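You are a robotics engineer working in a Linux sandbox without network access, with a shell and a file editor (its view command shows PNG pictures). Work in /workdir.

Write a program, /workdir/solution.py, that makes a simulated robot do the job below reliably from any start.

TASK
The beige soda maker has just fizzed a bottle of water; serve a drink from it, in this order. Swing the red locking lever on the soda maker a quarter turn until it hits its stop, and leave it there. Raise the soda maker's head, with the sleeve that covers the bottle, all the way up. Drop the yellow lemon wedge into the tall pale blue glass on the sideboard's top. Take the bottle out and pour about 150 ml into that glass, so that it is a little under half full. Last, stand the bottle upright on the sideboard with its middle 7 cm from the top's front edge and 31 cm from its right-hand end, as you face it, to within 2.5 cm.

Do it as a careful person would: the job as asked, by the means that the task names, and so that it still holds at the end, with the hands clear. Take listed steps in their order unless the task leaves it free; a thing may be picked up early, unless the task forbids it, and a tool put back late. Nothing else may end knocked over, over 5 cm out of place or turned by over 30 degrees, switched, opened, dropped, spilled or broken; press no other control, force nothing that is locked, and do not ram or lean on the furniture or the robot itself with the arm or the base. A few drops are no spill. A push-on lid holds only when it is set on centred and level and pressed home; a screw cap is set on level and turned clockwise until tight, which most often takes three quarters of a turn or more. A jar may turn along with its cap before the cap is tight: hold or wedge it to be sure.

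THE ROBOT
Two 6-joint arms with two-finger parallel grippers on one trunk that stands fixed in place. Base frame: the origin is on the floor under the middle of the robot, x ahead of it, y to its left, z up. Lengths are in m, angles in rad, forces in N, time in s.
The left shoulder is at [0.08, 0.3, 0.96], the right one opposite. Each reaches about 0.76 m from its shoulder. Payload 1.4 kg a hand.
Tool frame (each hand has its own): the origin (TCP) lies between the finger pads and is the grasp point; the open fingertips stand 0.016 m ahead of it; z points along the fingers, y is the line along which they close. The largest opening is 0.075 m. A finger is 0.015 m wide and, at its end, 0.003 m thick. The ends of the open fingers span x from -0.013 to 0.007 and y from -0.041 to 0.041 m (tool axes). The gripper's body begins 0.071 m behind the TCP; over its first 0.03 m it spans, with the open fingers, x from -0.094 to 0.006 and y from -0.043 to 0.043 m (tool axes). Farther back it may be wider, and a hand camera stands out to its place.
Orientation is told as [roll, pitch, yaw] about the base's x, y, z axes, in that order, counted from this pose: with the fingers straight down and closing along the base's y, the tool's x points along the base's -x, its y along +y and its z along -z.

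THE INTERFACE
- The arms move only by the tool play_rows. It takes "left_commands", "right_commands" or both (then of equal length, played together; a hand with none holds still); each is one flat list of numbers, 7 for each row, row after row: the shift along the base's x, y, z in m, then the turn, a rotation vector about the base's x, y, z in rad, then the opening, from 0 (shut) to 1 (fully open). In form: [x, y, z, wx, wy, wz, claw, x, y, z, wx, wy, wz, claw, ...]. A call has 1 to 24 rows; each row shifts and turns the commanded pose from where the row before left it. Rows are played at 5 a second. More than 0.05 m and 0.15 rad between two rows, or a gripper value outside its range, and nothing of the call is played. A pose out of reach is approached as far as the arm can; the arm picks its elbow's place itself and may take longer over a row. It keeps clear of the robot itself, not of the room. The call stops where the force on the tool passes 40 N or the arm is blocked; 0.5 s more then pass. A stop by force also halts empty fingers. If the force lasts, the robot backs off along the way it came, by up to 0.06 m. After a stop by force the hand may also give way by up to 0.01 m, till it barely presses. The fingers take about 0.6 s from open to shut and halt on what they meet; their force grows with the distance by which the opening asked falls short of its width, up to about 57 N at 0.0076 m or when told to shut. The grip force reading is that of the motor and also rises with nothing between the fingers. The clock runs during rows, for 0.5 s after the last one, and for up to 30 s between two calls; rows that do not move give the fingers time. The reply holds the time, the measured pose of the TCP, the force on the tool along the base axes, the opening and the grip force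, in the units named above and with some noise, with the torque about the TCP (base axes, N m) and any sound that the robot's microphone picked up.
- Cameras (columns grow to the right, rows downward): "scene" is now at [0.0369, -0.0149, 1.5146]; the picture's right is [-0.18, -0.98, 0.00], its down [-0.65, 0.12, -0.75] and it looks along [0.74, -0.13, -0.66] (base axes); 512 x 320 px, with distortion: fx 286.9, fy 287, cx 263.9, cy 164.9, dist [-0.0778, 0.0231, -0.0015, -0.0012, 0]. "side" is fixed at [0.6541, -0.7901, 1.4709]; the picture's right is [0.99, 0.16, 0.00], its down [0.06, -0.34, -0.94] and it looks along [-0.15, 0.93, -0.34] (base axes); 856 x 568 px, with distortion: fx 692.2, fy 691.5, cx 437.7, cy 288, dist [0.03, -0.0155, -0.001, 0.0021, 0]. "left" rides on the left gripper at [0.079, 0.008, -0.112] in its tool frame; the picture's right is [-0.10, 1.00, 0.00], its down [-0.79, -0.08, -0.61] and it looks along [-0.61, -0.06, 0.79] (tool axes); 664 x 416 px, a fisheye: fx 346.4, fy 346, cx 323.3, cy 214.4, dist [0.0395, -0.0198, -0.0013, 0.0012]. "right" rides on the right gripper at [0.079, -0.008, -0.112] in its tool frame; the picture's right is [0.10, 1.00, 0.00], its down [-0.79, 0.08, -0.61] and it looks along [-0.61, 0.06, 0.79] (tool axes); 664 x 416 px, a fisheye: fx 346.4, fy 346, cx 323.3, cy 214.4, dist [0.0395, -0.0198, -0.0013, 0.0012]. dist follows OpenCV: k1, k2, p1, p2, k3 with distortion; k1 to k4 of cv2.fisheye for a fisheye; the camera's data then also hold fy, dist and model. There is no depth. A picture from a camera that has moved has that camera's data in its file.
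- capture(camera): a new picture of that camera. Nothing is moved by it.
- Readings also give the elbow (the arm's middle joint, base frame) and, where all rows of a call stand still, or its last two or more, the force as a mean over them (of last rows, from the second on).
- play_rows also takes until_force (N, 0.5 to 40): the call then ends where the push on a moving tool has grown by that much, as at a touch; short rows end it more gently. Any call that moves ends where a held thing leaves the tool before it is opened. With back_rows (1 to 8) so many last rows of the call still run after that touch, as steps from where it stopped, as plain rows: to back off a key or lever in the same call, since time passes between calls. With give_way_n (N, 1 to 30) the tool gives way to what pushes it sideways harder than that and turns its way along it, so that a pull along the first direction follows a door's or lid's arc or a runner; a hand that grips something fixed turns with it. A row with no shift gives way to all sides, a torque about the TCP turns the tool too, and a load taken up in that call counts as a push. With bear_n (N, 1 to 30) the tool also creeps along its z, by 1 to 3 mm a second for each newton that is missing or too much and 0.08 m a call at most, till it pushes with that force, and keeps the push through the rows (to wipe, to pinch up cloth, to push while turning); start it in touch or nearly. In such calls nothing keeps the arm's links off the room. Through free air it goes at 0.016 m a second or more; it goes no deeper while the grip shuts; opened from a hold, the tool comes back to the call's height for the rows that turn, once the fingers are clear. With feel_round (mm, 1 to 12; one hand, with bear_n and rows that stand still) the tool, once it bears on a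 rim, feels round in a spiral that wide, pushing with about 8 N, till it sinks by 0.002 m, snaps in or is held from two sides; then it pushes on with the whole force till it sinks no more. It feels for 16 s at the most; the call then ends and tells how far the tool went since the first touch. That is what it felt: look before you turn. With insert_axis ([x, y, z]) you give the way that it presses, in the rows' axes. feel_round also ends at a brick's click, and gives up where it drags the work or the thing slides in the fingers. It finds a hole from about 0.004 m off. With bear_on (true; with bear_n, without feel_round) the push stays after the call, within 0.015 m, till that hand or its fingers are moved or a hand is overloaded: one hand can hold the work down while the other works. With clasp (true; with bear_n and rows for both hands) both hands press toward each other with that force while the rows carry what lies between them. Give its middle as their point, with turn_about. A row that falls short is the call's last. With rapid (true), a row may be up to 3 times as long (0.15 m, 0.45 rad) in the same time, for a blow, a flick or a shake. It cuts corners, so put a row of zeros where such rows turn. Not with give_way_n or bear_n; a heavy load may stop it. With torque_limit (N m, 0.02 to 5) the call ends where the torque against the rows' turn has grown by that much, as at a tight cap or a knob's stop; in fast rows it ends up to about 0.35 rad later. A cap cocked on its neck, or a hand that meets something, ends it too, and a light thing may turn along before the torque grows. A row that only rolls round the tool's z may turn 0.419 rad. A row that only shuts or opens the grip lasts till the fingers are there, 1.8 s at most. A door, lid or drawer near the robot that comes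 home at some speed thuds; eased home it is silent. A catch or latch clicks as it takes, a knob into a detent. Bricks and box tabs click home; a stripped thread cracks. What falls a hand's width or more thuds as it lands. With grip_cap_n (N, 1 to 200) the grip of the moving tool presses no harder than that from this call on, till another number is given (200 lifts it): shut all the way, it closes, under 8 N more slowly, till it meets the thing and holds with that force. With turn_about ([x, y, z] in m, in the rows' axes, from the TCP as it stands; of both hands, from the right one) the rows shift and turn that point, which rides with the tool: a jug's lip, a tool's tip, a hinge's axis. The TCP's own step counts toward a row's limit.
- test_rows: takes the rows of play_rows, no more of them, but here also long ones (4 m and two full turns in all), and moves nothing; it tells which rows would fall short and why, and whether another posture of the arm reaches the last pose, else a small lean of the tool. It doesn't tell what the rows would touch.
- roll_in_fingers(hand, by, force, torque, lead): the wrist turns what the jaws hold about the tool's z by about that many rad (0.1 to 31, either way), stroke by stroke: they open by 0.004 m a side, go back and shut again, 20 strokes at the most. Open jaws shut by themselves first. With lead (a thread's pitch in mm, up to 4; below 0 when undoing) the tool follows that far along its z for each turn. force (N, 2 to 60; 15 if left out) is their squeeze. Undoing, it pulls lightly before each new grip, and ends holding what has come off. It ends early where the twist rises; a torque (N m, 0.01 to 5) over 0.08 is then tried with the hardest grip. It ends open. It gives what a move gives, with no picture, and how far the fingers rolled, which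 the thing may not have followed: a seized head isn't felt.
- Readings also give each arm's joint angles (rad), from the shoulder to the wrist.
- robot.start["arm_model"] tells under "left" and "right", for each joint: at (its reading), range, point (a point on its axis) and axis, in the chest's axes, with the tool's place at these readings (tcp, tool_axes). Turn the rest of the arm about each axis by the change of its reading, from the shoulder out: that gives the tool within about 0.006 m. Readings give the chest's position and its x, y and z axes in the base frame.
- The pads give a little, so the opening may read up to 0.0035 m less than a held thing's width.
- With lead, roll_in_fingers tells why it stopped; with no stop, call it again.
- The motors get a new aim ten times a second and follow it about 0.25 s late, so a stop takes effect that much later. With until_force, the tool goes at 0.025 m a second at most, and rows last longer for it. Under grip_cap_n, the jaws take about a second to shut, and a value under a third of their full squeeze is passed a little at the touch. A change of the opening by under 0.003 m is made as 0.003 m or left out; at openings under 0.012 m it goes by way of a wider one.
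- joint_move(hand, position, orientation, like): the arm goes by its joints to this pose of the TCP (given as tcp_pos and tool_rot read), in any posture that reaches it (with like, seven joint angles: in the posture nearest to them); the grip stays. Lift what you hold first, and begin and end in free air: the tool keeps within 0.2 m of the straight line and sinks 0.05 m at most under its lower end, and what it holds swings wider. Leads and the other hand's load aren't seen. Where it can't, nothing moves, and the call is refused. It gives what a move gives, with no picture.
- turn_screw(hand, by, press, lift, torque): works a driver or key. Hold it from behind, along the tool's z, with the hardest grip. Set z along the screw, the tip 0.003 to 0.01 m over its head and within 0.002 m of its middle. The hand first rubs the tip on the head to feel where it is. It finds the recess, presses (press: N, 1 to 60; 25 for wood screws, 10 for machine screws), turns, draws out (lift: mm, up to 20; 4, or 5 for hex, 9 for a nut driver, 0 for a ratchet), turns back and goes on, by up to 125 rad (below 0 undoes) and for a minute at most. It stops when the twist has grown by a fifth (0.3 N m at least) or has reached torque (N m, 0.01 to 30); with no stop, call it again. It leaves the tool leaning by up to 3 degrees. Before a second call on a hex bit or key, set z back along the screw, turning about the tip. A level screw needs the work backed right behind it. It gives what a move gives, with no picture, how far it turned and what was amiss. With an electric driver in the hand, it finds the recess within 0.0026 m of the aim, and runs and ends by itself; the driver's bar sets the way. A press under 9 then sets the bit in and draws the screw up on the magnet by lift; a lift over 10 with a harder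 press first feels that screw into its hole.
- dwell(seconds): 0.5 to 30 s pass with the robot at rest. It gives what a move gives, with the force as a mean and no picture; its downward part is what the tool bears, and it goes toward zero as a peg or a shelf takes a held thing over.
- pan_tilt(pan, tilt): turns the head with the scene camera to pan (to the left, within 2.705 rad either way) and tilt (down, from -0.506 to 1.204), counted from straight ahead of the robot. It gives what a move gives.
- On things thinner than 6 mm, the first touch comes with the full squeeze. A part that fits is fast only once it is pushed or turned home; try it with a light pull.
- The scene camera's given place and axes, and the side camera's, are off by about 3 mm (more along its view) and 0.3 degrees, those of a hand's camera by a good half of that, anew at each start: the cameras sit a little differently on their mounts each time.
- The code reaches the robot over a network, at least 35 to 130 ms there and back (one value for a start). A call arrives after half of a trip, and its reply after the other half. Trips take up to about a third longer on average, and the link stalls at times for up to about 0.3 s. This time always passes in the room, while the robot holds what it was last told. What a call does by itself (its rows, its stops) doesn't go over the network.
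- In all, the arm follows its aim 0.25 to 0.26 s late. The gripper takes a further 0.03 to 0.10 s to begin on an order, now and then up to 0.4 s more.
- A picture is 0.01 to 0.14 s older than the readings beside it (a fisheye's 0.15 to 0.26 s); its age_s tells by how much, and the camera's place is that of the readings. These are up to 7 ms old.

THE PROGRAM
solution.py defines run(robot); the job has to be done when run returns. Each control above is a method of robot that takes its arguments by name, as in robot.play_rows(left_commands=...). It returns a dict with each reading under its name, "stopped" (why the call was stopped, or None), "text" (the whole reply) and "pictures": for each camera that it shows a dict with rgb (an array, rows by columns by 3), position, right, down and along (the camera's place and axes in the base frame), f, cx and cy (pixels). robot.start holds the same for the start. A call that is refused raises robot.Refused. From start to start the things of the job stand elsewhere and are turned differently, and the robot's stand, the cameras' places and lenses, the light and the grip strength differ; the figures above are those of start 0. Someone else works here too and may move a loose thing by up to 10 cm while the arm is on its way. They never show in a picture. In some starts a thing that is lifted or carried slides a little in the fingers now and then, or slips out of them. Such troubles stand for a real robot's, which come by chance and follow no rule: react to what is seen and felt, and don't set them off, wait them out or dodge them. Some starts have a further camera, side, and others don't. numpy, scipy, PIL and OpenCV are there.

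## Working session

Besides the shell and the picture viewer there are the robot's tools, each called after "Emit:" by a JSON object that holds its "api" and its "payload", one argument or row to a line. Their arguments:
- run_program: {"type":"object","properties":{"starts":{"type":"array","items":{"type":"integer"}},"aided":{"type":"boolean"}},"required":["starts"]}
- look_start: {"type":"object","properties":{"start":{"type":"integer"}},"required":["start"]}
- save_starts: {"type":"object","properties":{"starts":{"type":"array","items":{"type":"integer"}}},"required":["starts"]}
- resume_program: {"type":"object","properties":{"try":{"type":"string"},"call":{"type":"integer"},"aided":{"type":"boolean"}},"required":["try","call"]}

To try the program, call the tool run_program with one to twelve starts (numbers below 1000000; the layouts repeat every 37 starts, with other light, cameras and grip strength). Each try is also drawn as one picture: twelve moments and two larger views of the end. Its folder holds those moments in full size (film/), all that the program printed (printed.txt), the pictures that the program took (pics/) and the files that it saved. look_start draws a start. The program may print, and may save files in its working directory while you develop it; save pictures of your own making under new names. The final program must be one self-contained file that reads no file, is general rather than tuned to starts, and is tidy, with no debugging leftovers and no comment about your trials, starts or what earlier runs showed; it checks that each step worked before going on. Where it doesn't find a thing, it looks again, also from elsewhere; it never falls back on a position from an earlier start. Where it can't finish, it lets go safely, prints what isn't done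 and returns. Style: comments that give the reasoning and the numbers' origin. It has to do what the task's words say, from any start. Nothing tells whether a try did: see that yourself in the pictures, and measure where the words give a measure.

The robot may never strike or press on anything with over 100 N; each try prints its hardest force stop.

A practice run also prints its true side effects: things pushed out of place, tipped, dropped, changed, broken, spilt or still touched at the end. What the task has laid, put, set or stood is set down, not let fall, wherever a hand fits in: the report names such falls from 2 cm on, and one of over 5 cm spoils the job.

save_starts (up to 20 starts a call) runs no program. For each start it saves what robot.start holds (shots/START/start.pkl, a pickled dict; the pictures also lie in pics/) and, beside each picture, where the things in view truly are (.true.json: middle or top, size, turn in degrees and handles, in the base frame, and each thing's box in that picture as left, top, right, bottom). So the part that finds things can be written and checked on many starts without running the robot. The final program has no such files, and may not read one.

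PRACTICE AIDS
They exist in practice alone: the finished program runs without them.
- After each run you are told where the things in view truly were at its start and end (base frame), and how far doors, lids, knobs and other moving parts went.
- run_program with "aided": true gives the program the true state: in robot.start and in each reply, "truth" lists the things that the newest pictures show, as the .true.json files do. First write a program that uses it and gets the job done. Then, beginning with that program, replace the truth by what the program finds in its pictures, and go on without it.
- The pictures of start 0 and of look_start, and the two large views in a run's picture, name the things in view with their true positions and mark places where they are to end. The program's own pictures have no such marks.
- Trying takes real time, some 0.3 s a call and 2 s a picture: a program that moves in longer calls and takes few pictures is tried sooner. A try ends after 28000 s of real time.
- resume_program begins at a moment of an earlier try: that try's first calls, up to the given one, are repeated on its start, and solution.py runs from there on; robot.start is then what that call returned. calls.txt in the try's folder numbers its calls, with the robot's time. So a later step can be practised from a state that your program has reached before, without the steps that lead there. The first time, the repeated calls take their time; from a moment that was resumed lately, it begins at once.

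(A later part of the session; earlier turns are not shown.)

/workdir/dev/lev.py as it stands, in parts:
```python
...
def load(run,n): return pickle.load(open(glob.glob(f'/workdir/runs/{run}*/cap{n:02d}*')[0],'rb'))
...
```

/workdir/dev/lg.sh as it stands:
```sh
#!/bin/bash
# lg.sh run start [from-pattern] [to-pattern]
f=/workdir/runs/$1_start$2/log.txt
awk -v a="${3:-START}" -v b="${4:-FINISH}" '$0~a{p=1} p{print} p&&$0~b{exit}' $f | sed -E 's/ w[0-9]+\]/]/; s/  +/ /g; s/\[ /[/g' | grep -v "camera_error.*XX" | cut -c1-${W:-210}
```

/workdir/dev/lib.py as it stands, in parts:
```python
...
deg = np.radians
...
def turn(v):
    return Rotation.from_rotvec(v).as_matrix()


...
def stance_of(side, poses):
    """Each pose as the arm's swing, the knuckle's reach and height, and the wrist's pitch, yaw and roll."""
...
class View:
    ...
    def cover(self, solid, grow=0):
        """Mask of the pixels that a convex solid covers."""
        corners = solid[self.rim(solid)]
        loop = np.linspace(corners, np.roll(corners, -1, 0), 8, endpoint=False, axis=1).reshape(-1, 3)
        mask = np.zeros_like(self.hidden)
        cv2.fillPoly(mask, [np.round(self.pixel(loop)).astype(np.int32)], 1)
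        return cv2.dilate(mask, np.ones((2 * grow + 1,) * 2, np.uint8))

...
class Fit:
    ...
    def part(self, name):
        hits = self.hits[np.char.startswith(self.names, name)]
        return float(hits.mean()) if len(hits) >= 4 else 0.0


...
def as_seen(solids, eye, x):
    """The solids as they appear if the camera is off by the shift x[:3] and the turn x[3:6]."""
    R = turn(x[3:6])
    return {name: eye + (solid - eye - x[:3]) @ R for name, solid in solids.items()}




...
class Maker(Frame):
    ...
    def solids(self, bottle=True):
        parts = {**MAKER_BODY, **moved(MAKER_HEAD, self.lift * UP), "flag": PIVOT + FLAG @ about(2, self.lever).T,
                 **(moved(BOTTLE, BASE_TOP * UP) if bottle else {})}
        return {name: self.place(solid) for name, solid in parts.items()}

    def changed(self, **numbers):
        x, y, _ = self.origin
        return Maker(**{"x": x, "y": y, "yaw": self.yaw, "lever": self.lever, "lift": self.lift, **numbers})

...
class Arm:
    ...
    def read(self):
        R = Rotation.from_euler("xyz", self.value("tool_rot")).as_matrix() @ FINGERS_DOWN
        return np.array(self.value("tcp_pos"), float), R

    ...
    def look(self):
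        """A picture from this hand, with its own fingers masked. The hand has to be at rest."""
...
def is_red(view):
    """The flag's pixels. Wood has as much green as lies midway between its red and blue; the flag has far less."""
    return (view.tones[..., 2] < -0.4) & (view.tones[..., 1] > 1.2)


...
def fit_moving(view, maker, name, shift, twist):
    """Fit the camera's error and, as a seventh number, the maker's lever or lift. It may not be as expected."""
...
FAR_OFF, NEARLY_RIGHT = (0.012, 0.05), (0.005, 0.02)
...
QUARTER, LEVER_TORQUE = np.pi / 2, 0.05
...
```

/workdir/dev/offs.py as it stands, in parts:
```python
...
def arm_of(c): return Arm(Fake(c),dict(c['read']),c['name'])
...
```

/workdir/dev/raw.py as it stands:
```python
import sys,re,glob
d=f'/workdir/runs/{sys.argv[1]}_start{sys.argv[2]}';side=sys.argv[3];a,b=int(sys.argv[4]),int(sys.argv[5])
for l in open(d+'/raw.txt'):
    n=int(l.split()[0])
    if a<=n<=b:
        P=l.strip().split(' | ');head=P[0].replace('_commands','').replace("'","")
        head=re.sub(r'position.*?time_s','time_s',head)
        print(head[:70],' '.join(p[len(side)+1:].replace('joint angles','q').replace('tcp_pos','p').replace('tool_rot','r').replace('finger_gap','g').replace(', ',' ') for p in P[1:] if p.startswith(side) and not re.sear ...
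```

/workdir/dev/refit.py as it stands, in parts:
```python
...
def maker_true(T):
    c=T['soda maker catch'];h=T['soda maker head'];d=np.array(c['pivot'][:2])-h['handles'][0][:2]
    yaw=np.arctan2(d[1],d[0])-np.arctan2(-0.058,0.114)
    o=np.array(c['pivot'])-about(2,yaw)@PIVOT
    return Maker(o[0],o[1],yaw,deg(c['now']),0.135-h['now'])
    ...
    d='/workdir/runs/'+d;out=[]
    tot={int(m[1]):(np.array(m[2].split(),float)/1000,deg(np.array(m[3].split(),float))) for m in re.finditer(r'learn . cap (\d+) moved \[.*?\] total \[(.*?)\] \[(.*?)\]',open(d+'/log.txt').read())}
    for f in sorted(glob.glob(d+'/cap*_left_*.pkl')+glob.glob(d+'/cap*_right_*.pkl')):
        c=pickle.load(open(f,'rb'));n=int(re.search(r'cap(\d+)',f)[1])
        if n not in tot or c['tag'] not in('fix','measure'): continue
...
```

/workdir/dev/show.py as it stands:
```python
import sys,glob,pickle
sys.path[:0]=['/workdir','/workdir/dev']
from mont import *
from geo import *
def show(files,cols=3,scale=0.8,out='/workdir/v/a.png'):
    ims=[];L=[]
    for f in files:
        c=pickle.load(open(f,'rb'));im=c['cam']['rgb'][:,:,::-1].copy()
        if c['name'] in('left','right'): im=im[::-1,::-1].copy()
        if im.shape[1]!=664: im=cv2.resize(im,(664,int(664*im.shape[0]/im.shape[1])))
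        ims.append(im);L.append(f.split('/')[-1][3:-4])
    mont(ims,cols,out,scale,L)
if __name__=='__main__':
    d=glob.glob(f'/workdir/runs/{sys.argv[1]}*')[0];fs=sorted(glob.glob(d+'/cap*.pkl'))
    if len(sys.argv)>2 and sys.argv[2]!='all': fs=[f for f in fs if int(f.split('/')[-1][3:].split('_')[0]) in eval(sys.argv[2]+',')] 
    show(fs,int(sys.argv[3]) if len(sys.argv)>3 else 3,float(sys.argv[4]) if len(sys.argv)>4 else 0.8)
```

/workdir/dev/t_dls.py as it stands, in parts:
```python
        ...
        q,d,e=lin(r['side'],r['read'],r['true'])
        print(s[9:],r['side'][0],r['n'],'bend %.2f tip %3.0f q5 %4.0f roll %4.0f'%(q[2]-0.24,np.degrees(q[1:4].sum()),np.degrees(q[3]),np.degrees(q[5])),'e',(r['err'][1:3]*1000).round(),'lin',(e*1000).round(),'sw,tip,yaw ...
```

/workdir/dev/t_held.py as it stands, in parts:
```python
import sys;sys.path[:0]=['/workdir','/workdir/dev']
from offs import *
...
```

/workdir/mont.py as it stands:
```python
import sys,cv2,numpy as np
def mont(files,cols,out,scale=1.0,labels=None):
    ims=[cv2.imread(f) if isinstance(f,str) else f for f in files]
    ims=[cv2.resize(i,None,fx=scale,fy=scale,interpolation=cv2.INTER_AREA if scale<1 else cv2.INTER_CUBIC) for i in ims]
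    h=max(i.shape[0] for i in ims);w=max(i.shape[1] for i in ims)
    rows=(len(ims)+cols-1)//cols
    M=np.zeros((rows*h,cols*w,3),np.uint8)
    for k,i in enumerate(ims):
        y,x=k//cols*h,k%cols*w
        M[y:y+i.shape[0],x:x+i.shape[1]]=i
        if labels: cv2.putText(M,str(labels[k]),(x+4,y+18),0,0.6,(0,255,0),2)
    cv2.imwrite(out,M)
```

```bash
cd /workdir; W=200 dev/lg.sh 036 1 START "BEGIN serve" | grep -vE "camera_error|trim" | cut -c1-175; echo; W=200 dev/lg.sh 036 14 "BEGIN serve" "watch_glass" | grep -vE "camera_error" | cut -c1-190
```

```text
[0 0s] START lever 0 pivot [633 -50] lift 0 wedge [645 270 867] glass [452 57 925] bottle [638 26 989]
[3 0s] bottle_holds 391.82571894102705
[4 0s] find_glass [455 57 0] true [452 57 925]
[4 0s] BEGIN swing_lever
[4 0s] plan_lever r c0.15 room 10 spare 69 p [598 -61 1186] az 23 pitch -0 wyaw -1 roll -0 gap 0.000 force=2.381 end 90
[8 13s] learn r cap 5 moved [14 -2 -19] total [14 -2 -19] [-3.5 3.3 -0.3] at [559 -85 1161]
[11 16s] learn r cap 6 moved [1 0 -2] total [16 -2 -22] [-3.5 3.1 -0.4] at [572 -73 1187]
[17 25s] fit_moving score 0.73 n 408 shift [0 4 0] turn [0.4 -0.4 0.5] value 1.6007 +- 0.0357 part 0.72 0.71 | lever 90 pivot [633 -50] lift 0 wedge [645 270 867] glass [452 5
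[17 25s] learn r cap 7 moved [-1 4 1] total [15 2 -21] [-2.8 2.8 0.1] at [561 -105 1187]
[17 25s] END swing_lever True | lever 90 pivot [633 -50] lift 0 wedge [645 270 867] glass [452 57 925] bottle [638 26 989]
[17 25s] BEGIN raise_head
[17 25s] plan_squeeze l c0.34 room 7 spare 49 p [629 -20 1140] az 4 pitch -0 wyaw 40 roll -90 gap 0.075 margin=0.006
[20 35s] learn l cap 8 moved [11 0 -15] total [11 0 -15] [3.3 1.6 0. ] at [540 -29 1122]
[22 38s] learn l cap 9 moved [-2 -3 -1] total [10 -2 -17] [3.1 2. -0.8] at [598 -26 1138]
[27 46s] set_gap 0.000 -> 0.0418 F 15.9 miss [1 -2 -12]
[30 49s] set_gap 0.075 -> 0.0751 F 0.1 miss [1 -2 -5]
[32 51s] fit_moving score 0.71 n 834 shift [2 4 -2] turn [-0.1 -0.2 0. ] value 0.0168 +- 0.0003 part 0.79 0.60 | lever 85 pivot [633 -51] lift 18 wedge [645 270 867] glass [45
[32 51s] learn l cap 10 moved [2 4 -1] total [12 1 -17] [3.2 1.7 -0.7] at [560 -20 1146]
[32 51s] plan_lift l c0.14 room 6 spare 49 p [595 80 1169] az -46 pitch -0 wyaw -27 roll 90 gap 0.075 
[35 60s] learn l cap 11 moved [7 -4 -3] total [15 1 -18] [0.9 2.7 -0.5] at [560 121 1164]
[37 62s] learn l cap 12 moved [0 2 -1] total [15 3 -19] [1.1 2.9 -0.4] at [574 106 1168]
[42 72s] !! ['heard: click']
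[44 73s] fit_moving score 0.69 n 680 shift [5 3 4] turn [-0.2 -0.5 -0.9] value 0.1376 +- 0.0006 part 0.53 0.73 | lever 85 pivot [632 -50] lift 135 wedge [645 270 867] glass [4
[44 73s] learn l cap 13 moved [3 2 4] total [17 5 -15] [0.7 2.4 -1.3] at [534 147 1272]
[44 73s] END raise_head True | lever 85 pivot [632 -50] lift 135 wedge [645 270 867] glass [452 57 925] bottle [637 26 989]
[46 80s] locate_maker [635 -50 1185] -44.8 | lever 85 pivot [632 -50] lift 135 wedge [645 270 867] glass [452 57 925] bottle [637 26 989]
[47 80s] find_glass [456 57 0] true [452 57 925]
[47 80s] BEGIN serve_lemon

[57 94s] BEGIN serve_lemon
[58 94s] find_lemon (array([585, -23, 0]), 8) true (array([577, -20, 867]), 3.0)
[58 94s] plan_pick r c0.21 room 30 spare 66 p [577 -24 875] az 8 pitch -42 wyaw -18 roll 17 gap 0.054 width=0.014
[60 98s] learn r cap 20 moved [3 -22 -5] total [16 -15 -11] [-4.3 2. -0.7] at [514 -46 1005]
[62 101s] find_lemon (array([590, -27, 0]), 4) true (array([577, -20, 867]), 3.0)
[63 103s] trim miss [1 1 -1] [0.3 0.2 -0. ] lead [0 -1 2]
[64 103s] find_lemon (array([586, -30, 0]), 8) true (array([577, -20, 867]), 3.0)
[65 104s] touch_down at [0 0 1] miss [-1 1 -9]
[67 109s] set_gap 0.000 -> 0.0134 F 7.0 miss [-2 1 -5]
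[69 112s] plan_drop r c0.30 room 16 spare 42 p [668 -202 1025] az 9 pitch 10 wyaw 0 roll 0 gap 0.040 
[71 114s] learn r cap 23 moved [1 10 -3] total [13 -12 -15] [-2.7 3.9 0.9] at [591 -208 1055]
[73 117s] learn r cap 24 moved [-4 4 0] total [22 -6 -21] [-1. 4.2 -0.1] at [625 -205 1038]
[74 119s] trim miss [0 1 2] [0.2 0. -0.2] lead [0 -1 2]
[76 121s] !! ['heard: thud']
[76 121s] set_gap 0.038 -> 0.0384 F 0.1 miss [0 2 1]
[79 126s] find_lemon None true (array([671, -191, 876]), 9.0)
[79 126s] END serve_lemon True | lever 90 pivot [758 -126] lift 135 wedge [671 -191 876] glass [669 -195 925] bottle [705 -70 989]
[79 126s] BEGIN pour_drink
[79 126s] plan_take r c0.22 room 15 spare 70 p [709 -77 1094] az 19 pitch 8 wyaw -0 roll 0 gap 0.075 
[81 130s] learn r cap 26 moved [5 -2 2] total [27 -6 -20] [-1.5 4.2 -2.3] at [638 -106 1086]
[82 133s] trim miss [-1 0 0] [0.2 0.2 -0. ] lead [0 -1 2]
[83 133s] learn r cap 27 moved [-1 3 -2] total [27 -4 -21] [-1.6 4.1 -2.2] at [681 -84 1088]
[85 136s] trim miss [-1 0 0] [-0.1 -0. -0.3] lead [0 0 2]
[86 138s] set_gap 0.000 -> 0.0353 F 52.6 miss [-1 1 0]
[87 141s] plan_pour r c0.14 room 41 spare 46 p [691 -323 1140] az 34 pitch 8 wyaw 47 roll 9 gap 0.035 hand=1
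[96 149s] tilt_to 30.0 miss [0 0 5] [0.3 -1.6 0.1] bottle 29
[97 150s] tilt_to 55.0 miss [1 -1 3] [0.5 -1.4 -0.3] bottle 52
[98 151s] tilt_to 72.6 miss [2 1 4] [0.4 -1.9 -0.1] bottle 66
[99 151s] learn r cap 28 moved [0 4 -2] total [18 -6 -22] [-1.6 5.4 -2.2] at [673 -226 1052]
[100 152s] tilt_to 79.6 miss [4 0 11] [0.6 -3.4 -0.5] bottle 70
[101 153s] trim miss [-1 0 -2] [0.2 0. -0.1] lead [4 0 12]
[102 154s] tilt_to 84.6 miss [-1 0 -3] [0.4 0.2 0. ] bottle 76
[103 154s] learn r cap 29 moved [-1 0 2] total [18 -6 -21] [-1.6 5. -2.1] at [676 -225 1041]
[103 154s] watch_glass None cap 29
```

```bash
cd /workdir; W=200 dev/lg.sh 036 0 "BEGIN serve" "END serve" | grep -vE "camera_error" | cut -c1-150; echo;  W=200 dev/lg.sh 036 23 "END put_bottle" "FINISH" | grep -vE "camera_error" | cut -c1-170 | head -12; grep -c . runs/036_start23/raw.txt;  python3 dev/raw.py 036 23 right 126 145 | cut -c1-220
```

```text
[48 102s] BEGIN serve_lemon
[49 102s] find_lemon (array([498, 182, 0]), 0) true (array([495, 181, 867]), 3.0)
[49 102s] plan_pick l c0.41 room 39 spare 107 p [491 182 877] az -5 pitch -55 wyaw 7 roll -10 gap 0.054 width=0.014
[51 106s] learn l cap 20 moved [-3 6 3] total [0 5 2] [-1.8 -0. 0.1] at [430 197 1020]
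[53 108s] find_lemon (array([495, 183, 0]), 8) true (array([495, 181, 867]), 3.0)
[54 110s] trim miss [1 1 -1] [-0.3 0.1 -0.2] lead [0 -1 2]
[55 110s] find_lemon (array([543, 171, 0]), 8) true (array([545, 166, 867]), 3.0)
[55 110s] TROUBLE serve_lemon the lemon wedge isn't where it was seen | lever 90 pivot [704 64] lift 135 wedge [545 166 867] glass [708 -77 925] bottl
[56 112s] BEGIN serve_lemon
[57 112s] find_glass [715 -76 0] true [708 -77 925]
[58 112s] find_lemon (array([548, 164, 0]), 0) true (array([545, 166, 867]), 3.0)
[58 112s] plan_pick l c0.59 room 30 spare 116 p [540 165 875] az -6 pitch -42 wyaw 9 roll -8 gap 0.054 width=0.014
[60 114s] learn l cap 25 moved [-2 -3 -2] total [-1 3 0] [-1.8 -0.6 0. ] at [470 173 1003]
[62 116s] find_lemon (array([543, 165, 0]), 8) true (array([545, 166, 867]), 3.0)
[64 119s] trim miss [-1 0 1] [0.3 0. -0.2] lead [2 -2 7]
[65 119s] find_lemon (array([543, 166, 0]), 8) true (array([545, 166, 867]), 3.0)
[66 121s] touch_down at [0 0 -3] miss [-2 2 -5]
[68 126s] set_gap 0.000 -> 0.0136 F 7.4 miss [-2 1 -4]
[70 128s] plan_drop l c0.38 room 16 spare 26 p [705 -71 1025] az -30 pitch 10 wyaw 0 roll 0 gap 0.040 
[72 131s] learn l cap 28 moved [-9 7 1] total [-7 13 1] [-1.2 0.4 0. ] at [575 4 1040]
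[74 133s] learn l cap 29 moved [7 -8 -3] total [1 7 -2] [0. 1.5 -0.9] at [677 -61 1036]
[75 135s] trim miss [-1 0 2] [-0.7 0.3 -0.3] lead [2 -2 7]
[77 138s] !! ['heard: thud']
[77 138s] set_gap 0.039 -> 0.0386 F 0.0 miss [-1 0 0]
[81 146s] find_lemon None true (array([713, -72, 876]), -21.0)
[81 146s] END serve_lemon True | lever 90 pivot [704 64] lift 135 wedge [713 -72 876] glass [708 -77 925] bottle [654 123 989]

[131 179s] END put_bottle_down False | lever 90 pivot [701 -30] lift 135 wedge [625 -192 876] glass [622 -183 925] bottle [565 109 975]
[131 179s] BEGIN put_bottle_down
[131 179s] plan_take r c0.10 room 62 spare 69 p [566 103 1080] az 39 pitch 8 wyaw -0 roll -0 gap 0.075 
[133 184s] learn r cap 42 moved [1 -4 3] total [21 -1 -20] [-4.4 1.5 -1.5] at [501 46 1104]
[136 188s] trim miss [0 0 -2] [-0.3 0.4 -0.1] lead [1 0 5]
[137 188s] learn r cap 43 moved [-1 2 1] total [20 -1 -19] [-4.6 1.7 -1.6] at [542 87 1079]
[139 191s] trim miss [-1 0 0] [0.2 0.1 -0.1] lead [1 1 3]
[140 193s] set_gap 0.000 -> 0.0354 F 58.3 miss [-1 0 -1]
[141 195s] !! ['stopped in row 6 (right hand): the arm was blocked; the commanded pose is now the measured one']
[141 195s] TROUBLE put_bottle_down the right hand was stopped: stopped in row 6 (right hand): the arm was blocked; the commanded pose is now the measured one | lever 90 p
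[142 197s] BEGIN put_bottle_down
[142 197s] Traceback (most recent call last):
142
126 capture {camera: right} taken 
127 play_rows {right: 6} time_s: 172.4 p: [0.4968 0.0605 1.102] r: [2.986 -1.337 -2.294] force: [0.7 0.7 1.0] g: 0.0346 q: [0.688 0.312 0.0 2.0 -0.97 1.569 0.037] joints allow a turn about the tool's z of: [1.92 -1.92]
128 play_rows {right: 3} time_s: 173.8 p: [0.4953 0.0595 1.1129] r: [3.016 -1.288 -2.323] force: [0.1 1.3 0.4] g: 0.0746 q: [0.688 0.312 0.0 2.007 -1.03 1.569 0.037] joints allow a turn about the tool's z of: [1.92 -1.92
129 play_rows {right: 6} time_s: 175.7 p: [0.4141 -0.0085 1.157] r: [3.058 -1.224 -2.363] force: [2.6 2.6 0.0] g: 0.0746 q: [0.684 -0.119 0.0 2.36 -1.018 1.567 0.031] joints allow a turn about the tool's z of: [1.92 -1.9
130 play_rows {right: 15} time_s: 179.4 p: [0.3257 -0.536 1.1699] r: [0.621 -1.326 -1.326] force: [-1.4 2.0 -2.4] g: 0.0746 q: [-0.785 -0.527 0.0 2.049 0.248 1.478 0.126] joints allow a turn about the tool's z of: [1.92 
131 capture {camera: scene} taken 
132 play_rows {right: 17} time_s: 183.9 p: [0.48 0.0471 1.1236] r: [3.005 -1.236 -2.318] force: [-0.4 -0.1 1.0] g: 0.0746 q: [0.689 0.253 0.0 2.093 -1.107 1.58 0.044] joints allow a turn about the tool's z of: [1.92 -1.9
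133 capture {camera: right} taken 
134 play_rows {right: 4} time_s: 186.2 p: [0.5158 0.0821 1.1263] r: [3.011 -1.249 -2.319] force: [-4.2 -4.7 -0.1] g: 0.0746 q: [0.698 0.41 0.0 1.85 -1.007 1.585 0.038] joints allow a turn about the tool's z of: [1.92 -1.
135 play_rows {right: 1} time_s: 187.1 p: [0.5206 0.0865 1.1069] r: [2.965 -1.325 -2.276] force: [-0.5 -1.4 -0.5] g: 0.0746 q: [0.698 0.428 0.0 1.827 -0.927 1.583 0.04] joints allow a turn about the tool's z of: [1.92 -1
136 play_rows {right: 1} time_s: 187.9 p: [0.5224 0.0876 1.0975] r: [2.943 -1.349 -2.251] force: [-3.8 -3.6 -0.6] g: 0.0746 q: [0.698 0.44 0.0 1.824 -0.909 1.583 0.042] joints allow a turn about the tool's z of: [1.92 -1
137 capture {camera: right} taken 
138 play_rows {right: 4} time_s: 190.2 p: [0.5458 0.1036 1.1013] r: [2.958 -1.344 -2.264] force: [-7.5 -6.2 -0.5] g: 0.0746 q: [0.689 0.534 0.0 1.669 -0.853 1.569 0.042] joints allow a turn about the tool's z of: [1.92 -
139 play_rows {right: 1} time_s: 191.0 p: [0.5467 0.1045 1.0987] r: [2.954 -1.354 -2.255] force: [-4.3 -3.1 -0.7] g: 0.0746 q: [0.688 0.538 0.0 1.662 -0.841 1.564 0.042] joints allow a turn about the tool's z of: [1.92 -
140 play_rows {right: 3, grip_cap_n: 200} time_s: 192.7 p: [0.5469 0.105 1.0993] r: [2.95 -1.354 -2.25] force: [-3.9 -4.2 0.2] g: 0.0354 q: [0.689 0.539 0.0 1.658 -0.84 1.564 0.044] joints allow a turn about the tool's z
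141 play_rows {right: 6} time_s: 195.0 p: [0.5505 0.1072 1.1036] r: [2.573 -1.478 -1.88] force: [-1.8 -2.4 -1.0] g: 0.0354 q: [0.689 0.515 0.0 1.543 -0.564 1.567 0.051] joints allow a turn about the tool's z of: [1.92 -2
142 play_rows {right: 7} time_s: 197.1 p: [0.4897 0.059 1.1023] r: [2.585 -1.477 -1.885] force: [5.5 4.5 -0.6] g: 0.0346 q: [0.691 0.234 0.0 1.943 -0.684 1.564 0.051] joints allow a turn about the tool's z of: [1.92 -2.0
```

```bash
cd /workdir; for s in 23 0 2 14 1 10; do echo "== $s"; python3 - $s <<'E'
import re,sys,numpy as np
L=open(f'/workdir/runs/036_start{sys.argv[1]}/raw.txt').read().splitlines()
for i,l in enumerate(L):
    m=re.match(r"\d+ play_rows \{'(\w+)_commands': 3, 'grip_cap_n': 200\}",l)
    if m:
        k=m[1];g=float(re.search(k+r'_finger_gap: ([\d.]+)',l)[1])
        if 0.03<g<0.037 and float(re.search(k+r'_grasp_force: ([\d.]+)',l)[1])>20:
            for l in L[i:i+4]:
                q=np.array(re.search(k+r'_joint angles: \[(.*?)\]',l)[1].split(','),float)
                print(l[:38].replace("'",""),re.search(k+r'_tcp_pos: (\[.*?\])',l)[1],'pitch %.1f'%(90-np.degrees(q[1]+q[3]+q[4])),'F',re.search(k+r'_force: (\[.*?\])',l)[1],re.search(k+r'_grasp_force: ([\d.]+)',l)[1],'STOP' if 'stopped' in l else '')
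E
done; python3 - <<'E'
import pickle,glob
for f in sorted(glob.glob('/workdir/runs/036_start14/cap[34]*'))[8:]:
    c=pickle.load(open(f,'rb'));print(f[-28:],c['call'],c['T']['tall glass']['centre'],c['T']['soda bottle']['centre'])
E
```

```text
== 23
75 play_rows {right_commands: 3, gr [0.6329, 0.0259, 1.1132] pitch 12.0 F [-3.5, -1.3, -0.5] 57.5 
76 play_rows {right_commands: 13} ti [0.5303, -0.0327, 1.1484] pitch 10.8 F [8.4, 5.2, -4.4] 57.4 
77 joint_move {hand: right, posit [0.5514, -0.0683, 1.1538] pitch 12.8 F [-0.6, -1.6, -3.7] 58.1 
78 joint_move {hand: right, posit [0.5821, -0.0654, 1.1568] pitch 15.3 F [-1.5, -0.7, -4.5] 57.7 
140 play_rows {right_commands: 3, g [0.5469, 0.105, 1.0993] pitch 12.2 F [-3.9, -4.2, 0.2] 58.3 
141 play_rows {right_commands: 6} ti [0.5505, 0.1072, 1.1036] pitch 4.4 F [-1.8, -2.4, -1.0] 58.0 STOP
142 play_rows {right_commands: 7} ti [0.4897, 0.059, 1.1023] pitch 4.5 F [5.5, 4.5, -0.6] 58.0 
== 0
88 play_rows {right_commands: 3, gr [0.6549, 0.1134, 1.0877] pitch 6.3 F [-5.3, -4.2, -0.2] 57.5 
89 play_rows {right_commands: 13} ti [0.5507, 0.0566, 1.1189] pitch 4.3 F [6.8, 3.9, -4.2] 57.5 
90 joint_move {hand: right, posit [0.489, 0.0122, 1.118] pitch 4.2 F [8.6, 4.8, -3.8] 57.3 
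91 joint_move {hand: right, posit [0.5114, -0.0462, 1.1201] pitch 4.5 F [7.4, 4.2, -2.6] 57.1 
161 play_rows {right_commands: 3, g [0.5284, 0.0749, 1.0706] pitch 5.8 F [2.4, 2.4, 0.2] 52.6 
162 play_rows {right_commands: 6} ti [0.5292, 0.0755, 1.0991] pitch 1.5 F [-0.2, 0.2, -7.0] 57.2 
163 joint_move {hand: right, posi [0.5217, 0.0626, 1.1089] pitch 3.7 F [0.8, 0.8, -2.3] 56.8 
== 2
83 play_rows {left_commands: 3, gri [0.6439, 0.1475, 1.1054] pitch 9.3 F [-4.6, 1.1, -0.2] 52.8 
84 play_rows {left_commands: 13} tim [0.5282, 0.1753, 1.1397] pitch 8.7 F [4.0, -0.9, -5.1] 53.3 
85 joint_move {hand: left, positi [0.4636, 0.1517, 1.1422] pitch 8.9 F [5.6, -2.2, -3.7] 53.4 
86 joint_move {hand: left, positi [0.4156, 0.1025, 1.1449] pitch 8.8 F [5.8, -2.3, -3.4] 53.4 
== 14
86 play_rows {right_commands: 3, gr [0.6833, -0.0732, 1.1154] pitch 12.3 F [-6.0, -2.9, -0.4] 52.6 
87 play_rows {right_commands: 13} ti [0.5704, -0.1114, 1.147] pitch 10.8 F [7.3, 2.4, -4.3] 51.1 
88 joint_move {hand: right, posit [0.5208, -0.1292, 1.2005] pitch 11.8 F [4.7, 1.3, -2.6] 50.7 
89 joint_move {hand: right, posit [0.5076, -0.1691, 1.2413] pitch 11.4 F [0.2, 0.7, -8.8] 51.1 
157 play_rows {left_commands: 3, gr [0.5975, 0.0421, 1.0748] pitch 7.2 F [-4.1, 2.1, 0.2] 52.5 
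158 play_rows {left_commands: 6} tim [0.5956, 0.0429, 1.0966] pitch 2.2 F [2.0, -0.8, -9.1] 53.2 
159 joint_move {hand: left, posit [0.564, 0.0197, 1.0912] pitch 2.7 F [5.1, -2.2, -3.9] 53.0 
== 1
79 play_rows {left_commands: 3, gri [0.6203, 0.0315, 1.1097] pitch 11.8 F [2.0, -0.6, 0.8] 54.4 
80 play_rows {left_commands: 13} tim [0.5379, 0.1184, 1.1418] pitch 10.4 F [7.9, -3.2, -4.1] 54.0 
81 joint_move {hand: left, positi [0.5343, 0.1181, 1.2114] pitch 10.6 F [-0.4, 0.6, -8.3] 53.7 
82 joint_move {hand: left, positi [0.5187, 0.0614, 1.2395] pitch 12.0 F [-4.8, 1.9, -10.7] 53.7 
170 play_rows {left_commands: 3, gr [0.522, 0.1568, 1.0973] pitch 11.4 F [3.3, -1.5, -0.6] 56.0 
171 play_rows {left_commands: 6} tim [0.5212, 0.1582, 1.1439] pitch 10.0 F [0.2, 0.6, -6.8] 55.5 
172 joint_move {hand: left, posit [0.4689, 0.1739, 1.1409] pitch 11.4 F [5.8, -1.1, -2.1] 55.9 
== 10
72 play_rows {right_commands: 3, gr [0.7285, -0.2125, 1.0786] pitch 4.2 F [-5.5, -0.7, -0.7] 55.9 
73 play_rows {right_commands: 12} ti [0.6071, -0.2226, 1.1083] pitch 2.7 F [1.4, -0.3, -5.6] 56.3 
74 joint_move {hand: right, posit [0.5634, -0.1712, 1.1224] pitch 6.4 F [4.3, 0.6, -5.0] 56.2 
75 joint_move {hand: right, posit [0.5011, -0.1429, 1.1335] pitch 11.4 F [6.4, 3.7, -3.6] 56.4 
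138 play_rows {right_commands: 3, g [0.6003, -0.0283, 1.0638] pitch 4.2 F [-4.6, -1.2, 0.5] 55.7 
139 play_rows {right_commands: 6} ti [0.5995, -0.0283, 1.1084] pitch 2.5 F [3.2, 0.4, -4.2] 55.4 
140 joint_move {hand: right, posi [0.5667, -0.0409, 1.1107] pitch 3.5 F [4.5, 2.9, -3.1] 55.4 
/cap38_right_watch_glass.pkl 121 [0.669, -0.195, 0.925] [0.724, -0.311, 1.021]
/cap39_right_watch_glass.pkl 123 [0.669, -0.195, 0.925] [0.724, -0.311, 1.021]
/cap40_right_watch_glass.pkl 125 [0.669, -0.195, 0.925] [0.724, -0.311, 1.022]
/cap41_right_watch_glass.pkl 128 [0.669, -0.195, 0.925] [0.724, -0.307, 1.006]
_start14/cap42_right_fix.pkl 142 [0.636, -0.16, 0.925] [0.587, 0.015, 1.003]
_start14/cap43_right_fix.pkl 145 [0.636, -0.16, 0.925] [0.585, 0.027, 0.978]
t14/cap44_scene_look_for.pkl 150 [0.636, -0.16, 0.925] [0.604, 0.038, 0.975]
6_start14/cap45_left_fix.pkl 152 [0.636, -0.16, 0.925] [0.604, 0.038, 0.975]
6_start14/cap46_left_fix.pkl 155 [0.636, -0.16, 0.925] [0.604, 0.038, 0.975]
6_start14/cap47_left_fix.pkl 160 [0.636, -0.16, 0.925] [0.556, 0.01, 0.987]
6_start14/cap48_left_fix.pkl 164 [0.636, -0.16, 0.925] [0.563, 0.017, 0.995]
t14/cap49_scene_look_for.pkl 169 [0.636, -0.16, 0.925] [0.56, 0.019, 0.975]Traceback (most recent call last):
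  File "<stdin>", line 9, in <module>
TypeError: 'NoneType' object is not subscriptable
Traceback (most recent call last):
  File "<stdin>", line 9, in <module>
TypeError: 'NoneType' object is not subscriptable
Traceback (most recent call last):
  File "<stdin>", line 9, in <module>
TypeError: 'NoneType' object is not subscriptable
Traceback (most recent call last):
  File "<stdin>", line 9, in <module>
TypeError: 'NoneType' object is not subscriptable
```

```bash
cd /workdir; for s in 23 0 2 14 1 10; do echo "== $s $(grep -o 'bottle_holds.*' runs/036_start$s/log.txt | cut -c1-17)"; grep -E "tilt_to|watch_glass" runs/036_start$s/log.txt | sed -E 's/.*tilt_to ([0-9.]+).*bottle (.*)/\1(\2)/; s/.*watch_glass ([A-Za-z0-9]+) cap ([0-9]+)/=\1;/' | tr '\n' ' '; echo; done; python3 dev/show.py 036_start23 "25,26,30,34,36,38" 3 0.7
```

```text
== 23 bottle_holds 401.
30.0(30) 55.0(53) 72.3(60) 79.3(66) 84.3(71) =None; 85.8(72) =None; 87.3(73) =None; 88.0(73) =None; 88.7(74) =None; 89.4(75) =None; 90.1(76) =None; 90.8(76) =None; 91.5(77) =None; 92.1(77) =None; 92.1(77) =None; 92.1(77) =None; 84.1(72) =None; 55.0(43) 30.0(29) 0.0(18) 
== 0 bottle_holds 396.
30.0(30) 55.0(54) 72.5(67) 79.5(75) 84.5(80) =None; 86.0(81) =None; 87.5(82) =None; 88.2(83) =None; 88.9(84) =None; 89.6(84) =None; 90.3(85) =None; 91.0(86) =None; 91.7(87) =None; 92.2(87) =None; 92.2(87) =None; 92.2(87) =None; 84.2(80) =None; 55.0(49) 30.0(25) 0.0(9) 
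== 2 bottle_holds 398.
30.0(31) 55.0(55) 72.4(73) 79.4(79) 84.4(85) =None; 85.9(86) =None; 87.4(88) =None; 88.1(88) =None; 88.8(89) =69; 89.4(90) =94; 90.0(90) =120; 90.0(90) =138; 90.0(90) =151; 82.0(83) =154; 55.0(55) 30.0(29) 0.0(1) 
== 14 bottle_holds 391.
30.0(29) 55.0(52) 72.6(66) 79.6(70) 84.6(76) =None; 86.1(78) =None; 87.6(79) =None; 88.3(79) =None; 89.0(80) =None; 89.7(81) =None; 90.4(81) =None; 91.1(82) =None; 91.8(83) =None; 92.4(83) =None; 92.4(83) =None; 92.4(83) =None; 84.4(76) =None; 55.0(45) 30.0(24) 0.0(17) 
== 1 bottle_holds 391.
30.0(28) 55.0(52) 72.6(67) 79.6(75) 84.6(80) =None; 86.1(81) =None; 87.6(83) =None; 88.3(83) =None; 89.0(84) =None; 89.7(85) =None; 90.4(86) =None; 91.1(86) =None; 91.8(87) =None; 92.4(88) =None; 92.4(88) =None; 92.4(88) =None; 84.4(80) =76; 92.1(87) =76; 92.7(88) =84; 93.3(89) =93; 93.9(89) =101; 94.5(90) =116; 95.1(90) =125; 95.7(91) =147; 87.7(84) =162; 55.0(48) 30.0(26) 0.0(20) 
== 10 bottle_holds 394.
30.0(29) 55.0(54) 72.5(69) 79.5(75) 84.5(81) =None; 86.0(82) =None; 87.5(85) =None; 88.2(85) =None; 88.9(85) =None; 89.6(86) =None; 90.3(87) =None; 91.0(88) =None; 91.7(89) =None; 92.3(89) =76; 92.9(90) =100; 93.5(91) =120; 93.5(91) =148; 85.5(83) =154; 55.0(50) 30.0(25) 0.0(14) 
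```

View /workdir/v/a.png

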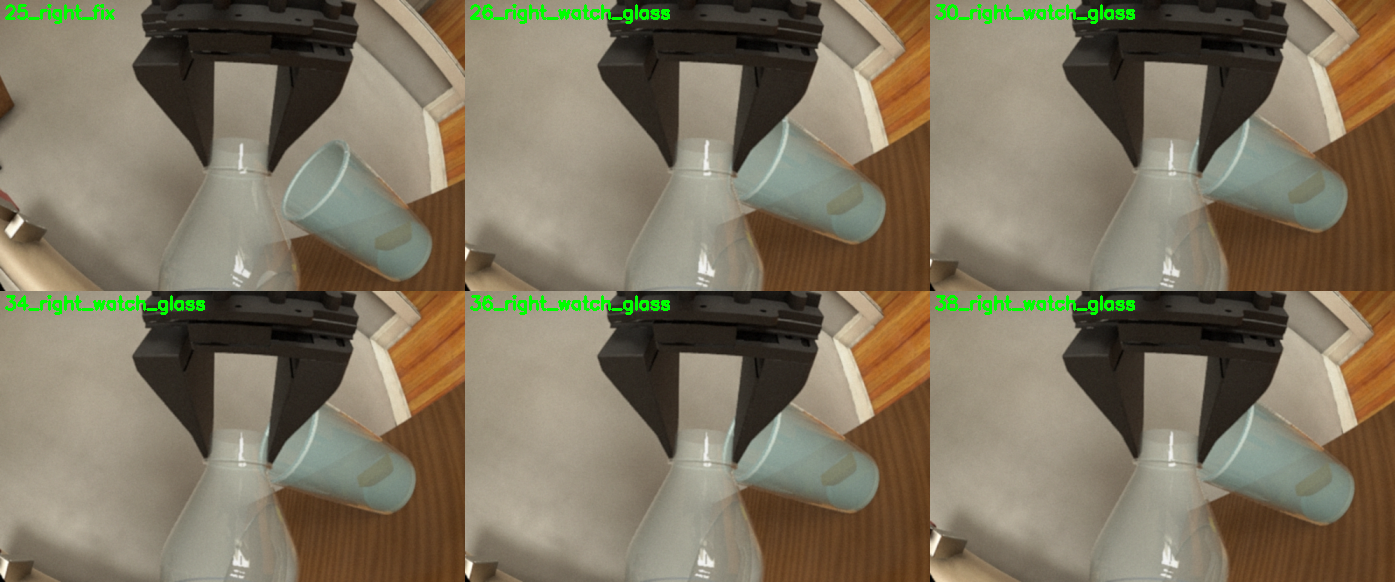

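```bash
cd /workdir/dev; cat > t_meas.py <<'E'
import sys;sys.path[:0]=['/workdir','/workdir/dev']
from refit import *
import time
for d in sys.argv[1:]:
    d='/workdir/runs/'+d;log=open(d+'/log.txt').read()
    tot={int(m[1]):(np.array(m[2].split(),float)/1000,deg(np.array(m[3].split(),float))) for m in re.finditer(r'learn . cap (\d+) moved \[.*?\] total \[(.*?)\] \[(.*?)\]',log)}
    for f in sorted(glob.glob(d+'/cap*_measure.pkl')):
        c=pickle.load(open(f,'rb'));n=int(re.search(r'cap(\d+)',f)[1])
        k=max(k for k in tot if k<n)
        a=arm_of(c);m=maker_true(c['T']);p,R=a.read();true=m.lever
        a.error=np.subtract(*stance_of(a.side,[(p+tot[k][0]-[0.004,0,0],turn(tot[k][1])@R),(p,R)]))
        v=a.look();t=time.time();fit=fit_moving(v,m.changed(lever=QUARTER),'lever',*NEARLY_RIGHT)
        red=is_red(v)&(v.hidden==0)
        so=as_seen(m.changed(lever=fit.x[6]).solids(),v.eye,fit.x);cov=v.cover(so['flag'])>0
        print(d[-7:],n,a.side[0],'roll %4.0f'%np.degrees(stance_of(a.side,[(p,R)])[0][5]),'lift %3.0f'%(m.lift*1000),'true %.0f read %.1f +- %.1f score %.2f flag %.2f n %d red %d in %.2f t %.1f'%(np.degrees(true),np.degrees(fit.x[6]),np.degrees(fit.error[6]),fit.score,fit.part('flag'),(fit.names=='flag').sum(),red.sum(),(red&cov).sum()/(red.sum()+1),time.time()-t),flush=True)
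E
python3 t_meas.py 036_start{0,1,2,10,14,20,23}
```

```text
_start0 7 l roll  101 lift   0 true 59 read 61.7 +- 0.9 score 0.61 flag 0.80 n 42 red 607 in 0.95 t 2.0
_start0 10 l roll    1 lift   0 true 90 read 86.5 +- 1.5 score 0.76 flag 0.57 n 31 red 300 in 0.86 t 1.0
_start0 13 r roll  -87 lift  17 true 90 read 91.2 +- 1.4 score 0.67 flag 0.87 n 79 red 3476 in 1.00 t 1.3
_start0 16 l roll  -89 lift 135 true 90 read 89.4 +- 2.5 score 0.75 flag 0.91 n 15 red 1073 in 0.26 t 1.1
_start1 7 r roll    2 lift   0 true 90 read 91.7 +- 2.0 score 0.72 flag 0.72 n 72 red 2732 in 0.98 t 0.8
_start1 10 l roll  -91 lift  18 true 85 read 90.2 +- 1.4 score 0.70 flag 0.68 n 78 red 3364 in 0.98 t 1.1
_start1 13 l roll   90 lift 135 true 85 read 80.5 +- 1.7 score 0.70 flag 0.57 n 28 red 182 in 0.86 t 2.1
_start2 7 l roll   94 lift   0 true 63 read 63.6 +- 0.8 score 0.62 flag 0.52 n 43 red 607 in 0.92 t 2.1
_start2 10 l roll   -5 lift   0 true 90 read 89.0 +- 1.3 score 0.72 flag 0.55 n 33 red 291 in 0.98 t 1.0
_start2 13 l roll   85 lift  18 true 90 read 87.7 +- 1.0 score 0.68 flag 0.67 n 29 red 156 in 0.89 t 1.6
_start2 16 l roll  -95 lift 135 true 90 read 88.8 +- 2.4 score 0.72 flag 0.94 n 14 red 1014 in 0.28 t 1.0
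start10 7 r roll  -90 lift   0 true 90 read 90.7 +- 2.8 score 0.76 flag 0.84 n 48 red 1867 in 0.98 t 1.4
start10 10 r roll  -90 lift  18 true 89 read 93.0 +- 1.5 score 0.74 flag 0.89 n 78 red 3494 in 0.99 t 1.3
start10 13 r roll   83 lift 135 true 89 read 0.0 +- 9.0 score 0.81 flag 0.00 n 0 red 0 in 0.00 t 2.0
start14 7 r roll   32 lift   0 true 90 read 74.4 +- 1.0 score 0.65 flag 0.34 n 62 red 147 in 0.09 t 2.0
start14 10 r roll  -60 lift   0 true 90 read 89.7 +- 0.9 score 0.71 flag 0.68 n 57 red 1727 in 0.93 t 1.2
start14 13 r roll  -89 lift  18 true 90 read 92.1 +- 1.4 score 0.70 flag 0.85 n 78 red 3490 in 0.99 t 1.2
start14 16 r roll   85 lift 135 true 90 read 85.4 +- 1.7 score 0.75 flag 0.65 n 29 red 523 in 0.92 t 1.0
start20 8 r roll   60 lift   0 true 26 read 29.8 +- 1.6 score 0.78 flag 0.84 n 71 red 2912 in 0.97 t 1.3
start20 11 r roll  -30 lift   0 true 39 read 36.0 +- 2.7 score 0.62 flag 0.67 n 81 red 3440 in 0.96 t 2.2
start20 14 r roll   91 lift   0 true 90 read 70.1 +- 1.0 score 0.41 flag 0.32 n 43 red 827 in 0.78 t 1.9
start20 20 r roll -103 lift   0 true 0 read 0.6 +- 0.9 score 0.42 flag 0.39 n 60 red 2298 in 0.27 t 3.2
start20 24 r roll   84 lift   0 true -0 read 32.2 +- 4.0 score 0.21 flag 0.01 n 61 red 1403 in 0.00 t 3.2
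start23 7 r roll    7 lift   0 true 90 read 89.3 +- 0.9 score 0.65 flag 0.57 n 66 red 1240 in 0.99 t 1.1
start23 10 r roll  -87 lift  17 true 90 read 91.6 +- 1.4 score 0.68 flag 0.84 n 78 red 3358 in 0.99 t 1.3
start23 13 l roll  -90 lift 135 true 90 read 90.2 +- 1.9 score 0.66 flag 0.90 n 26 red 519 in 0.39 t 1.1
```

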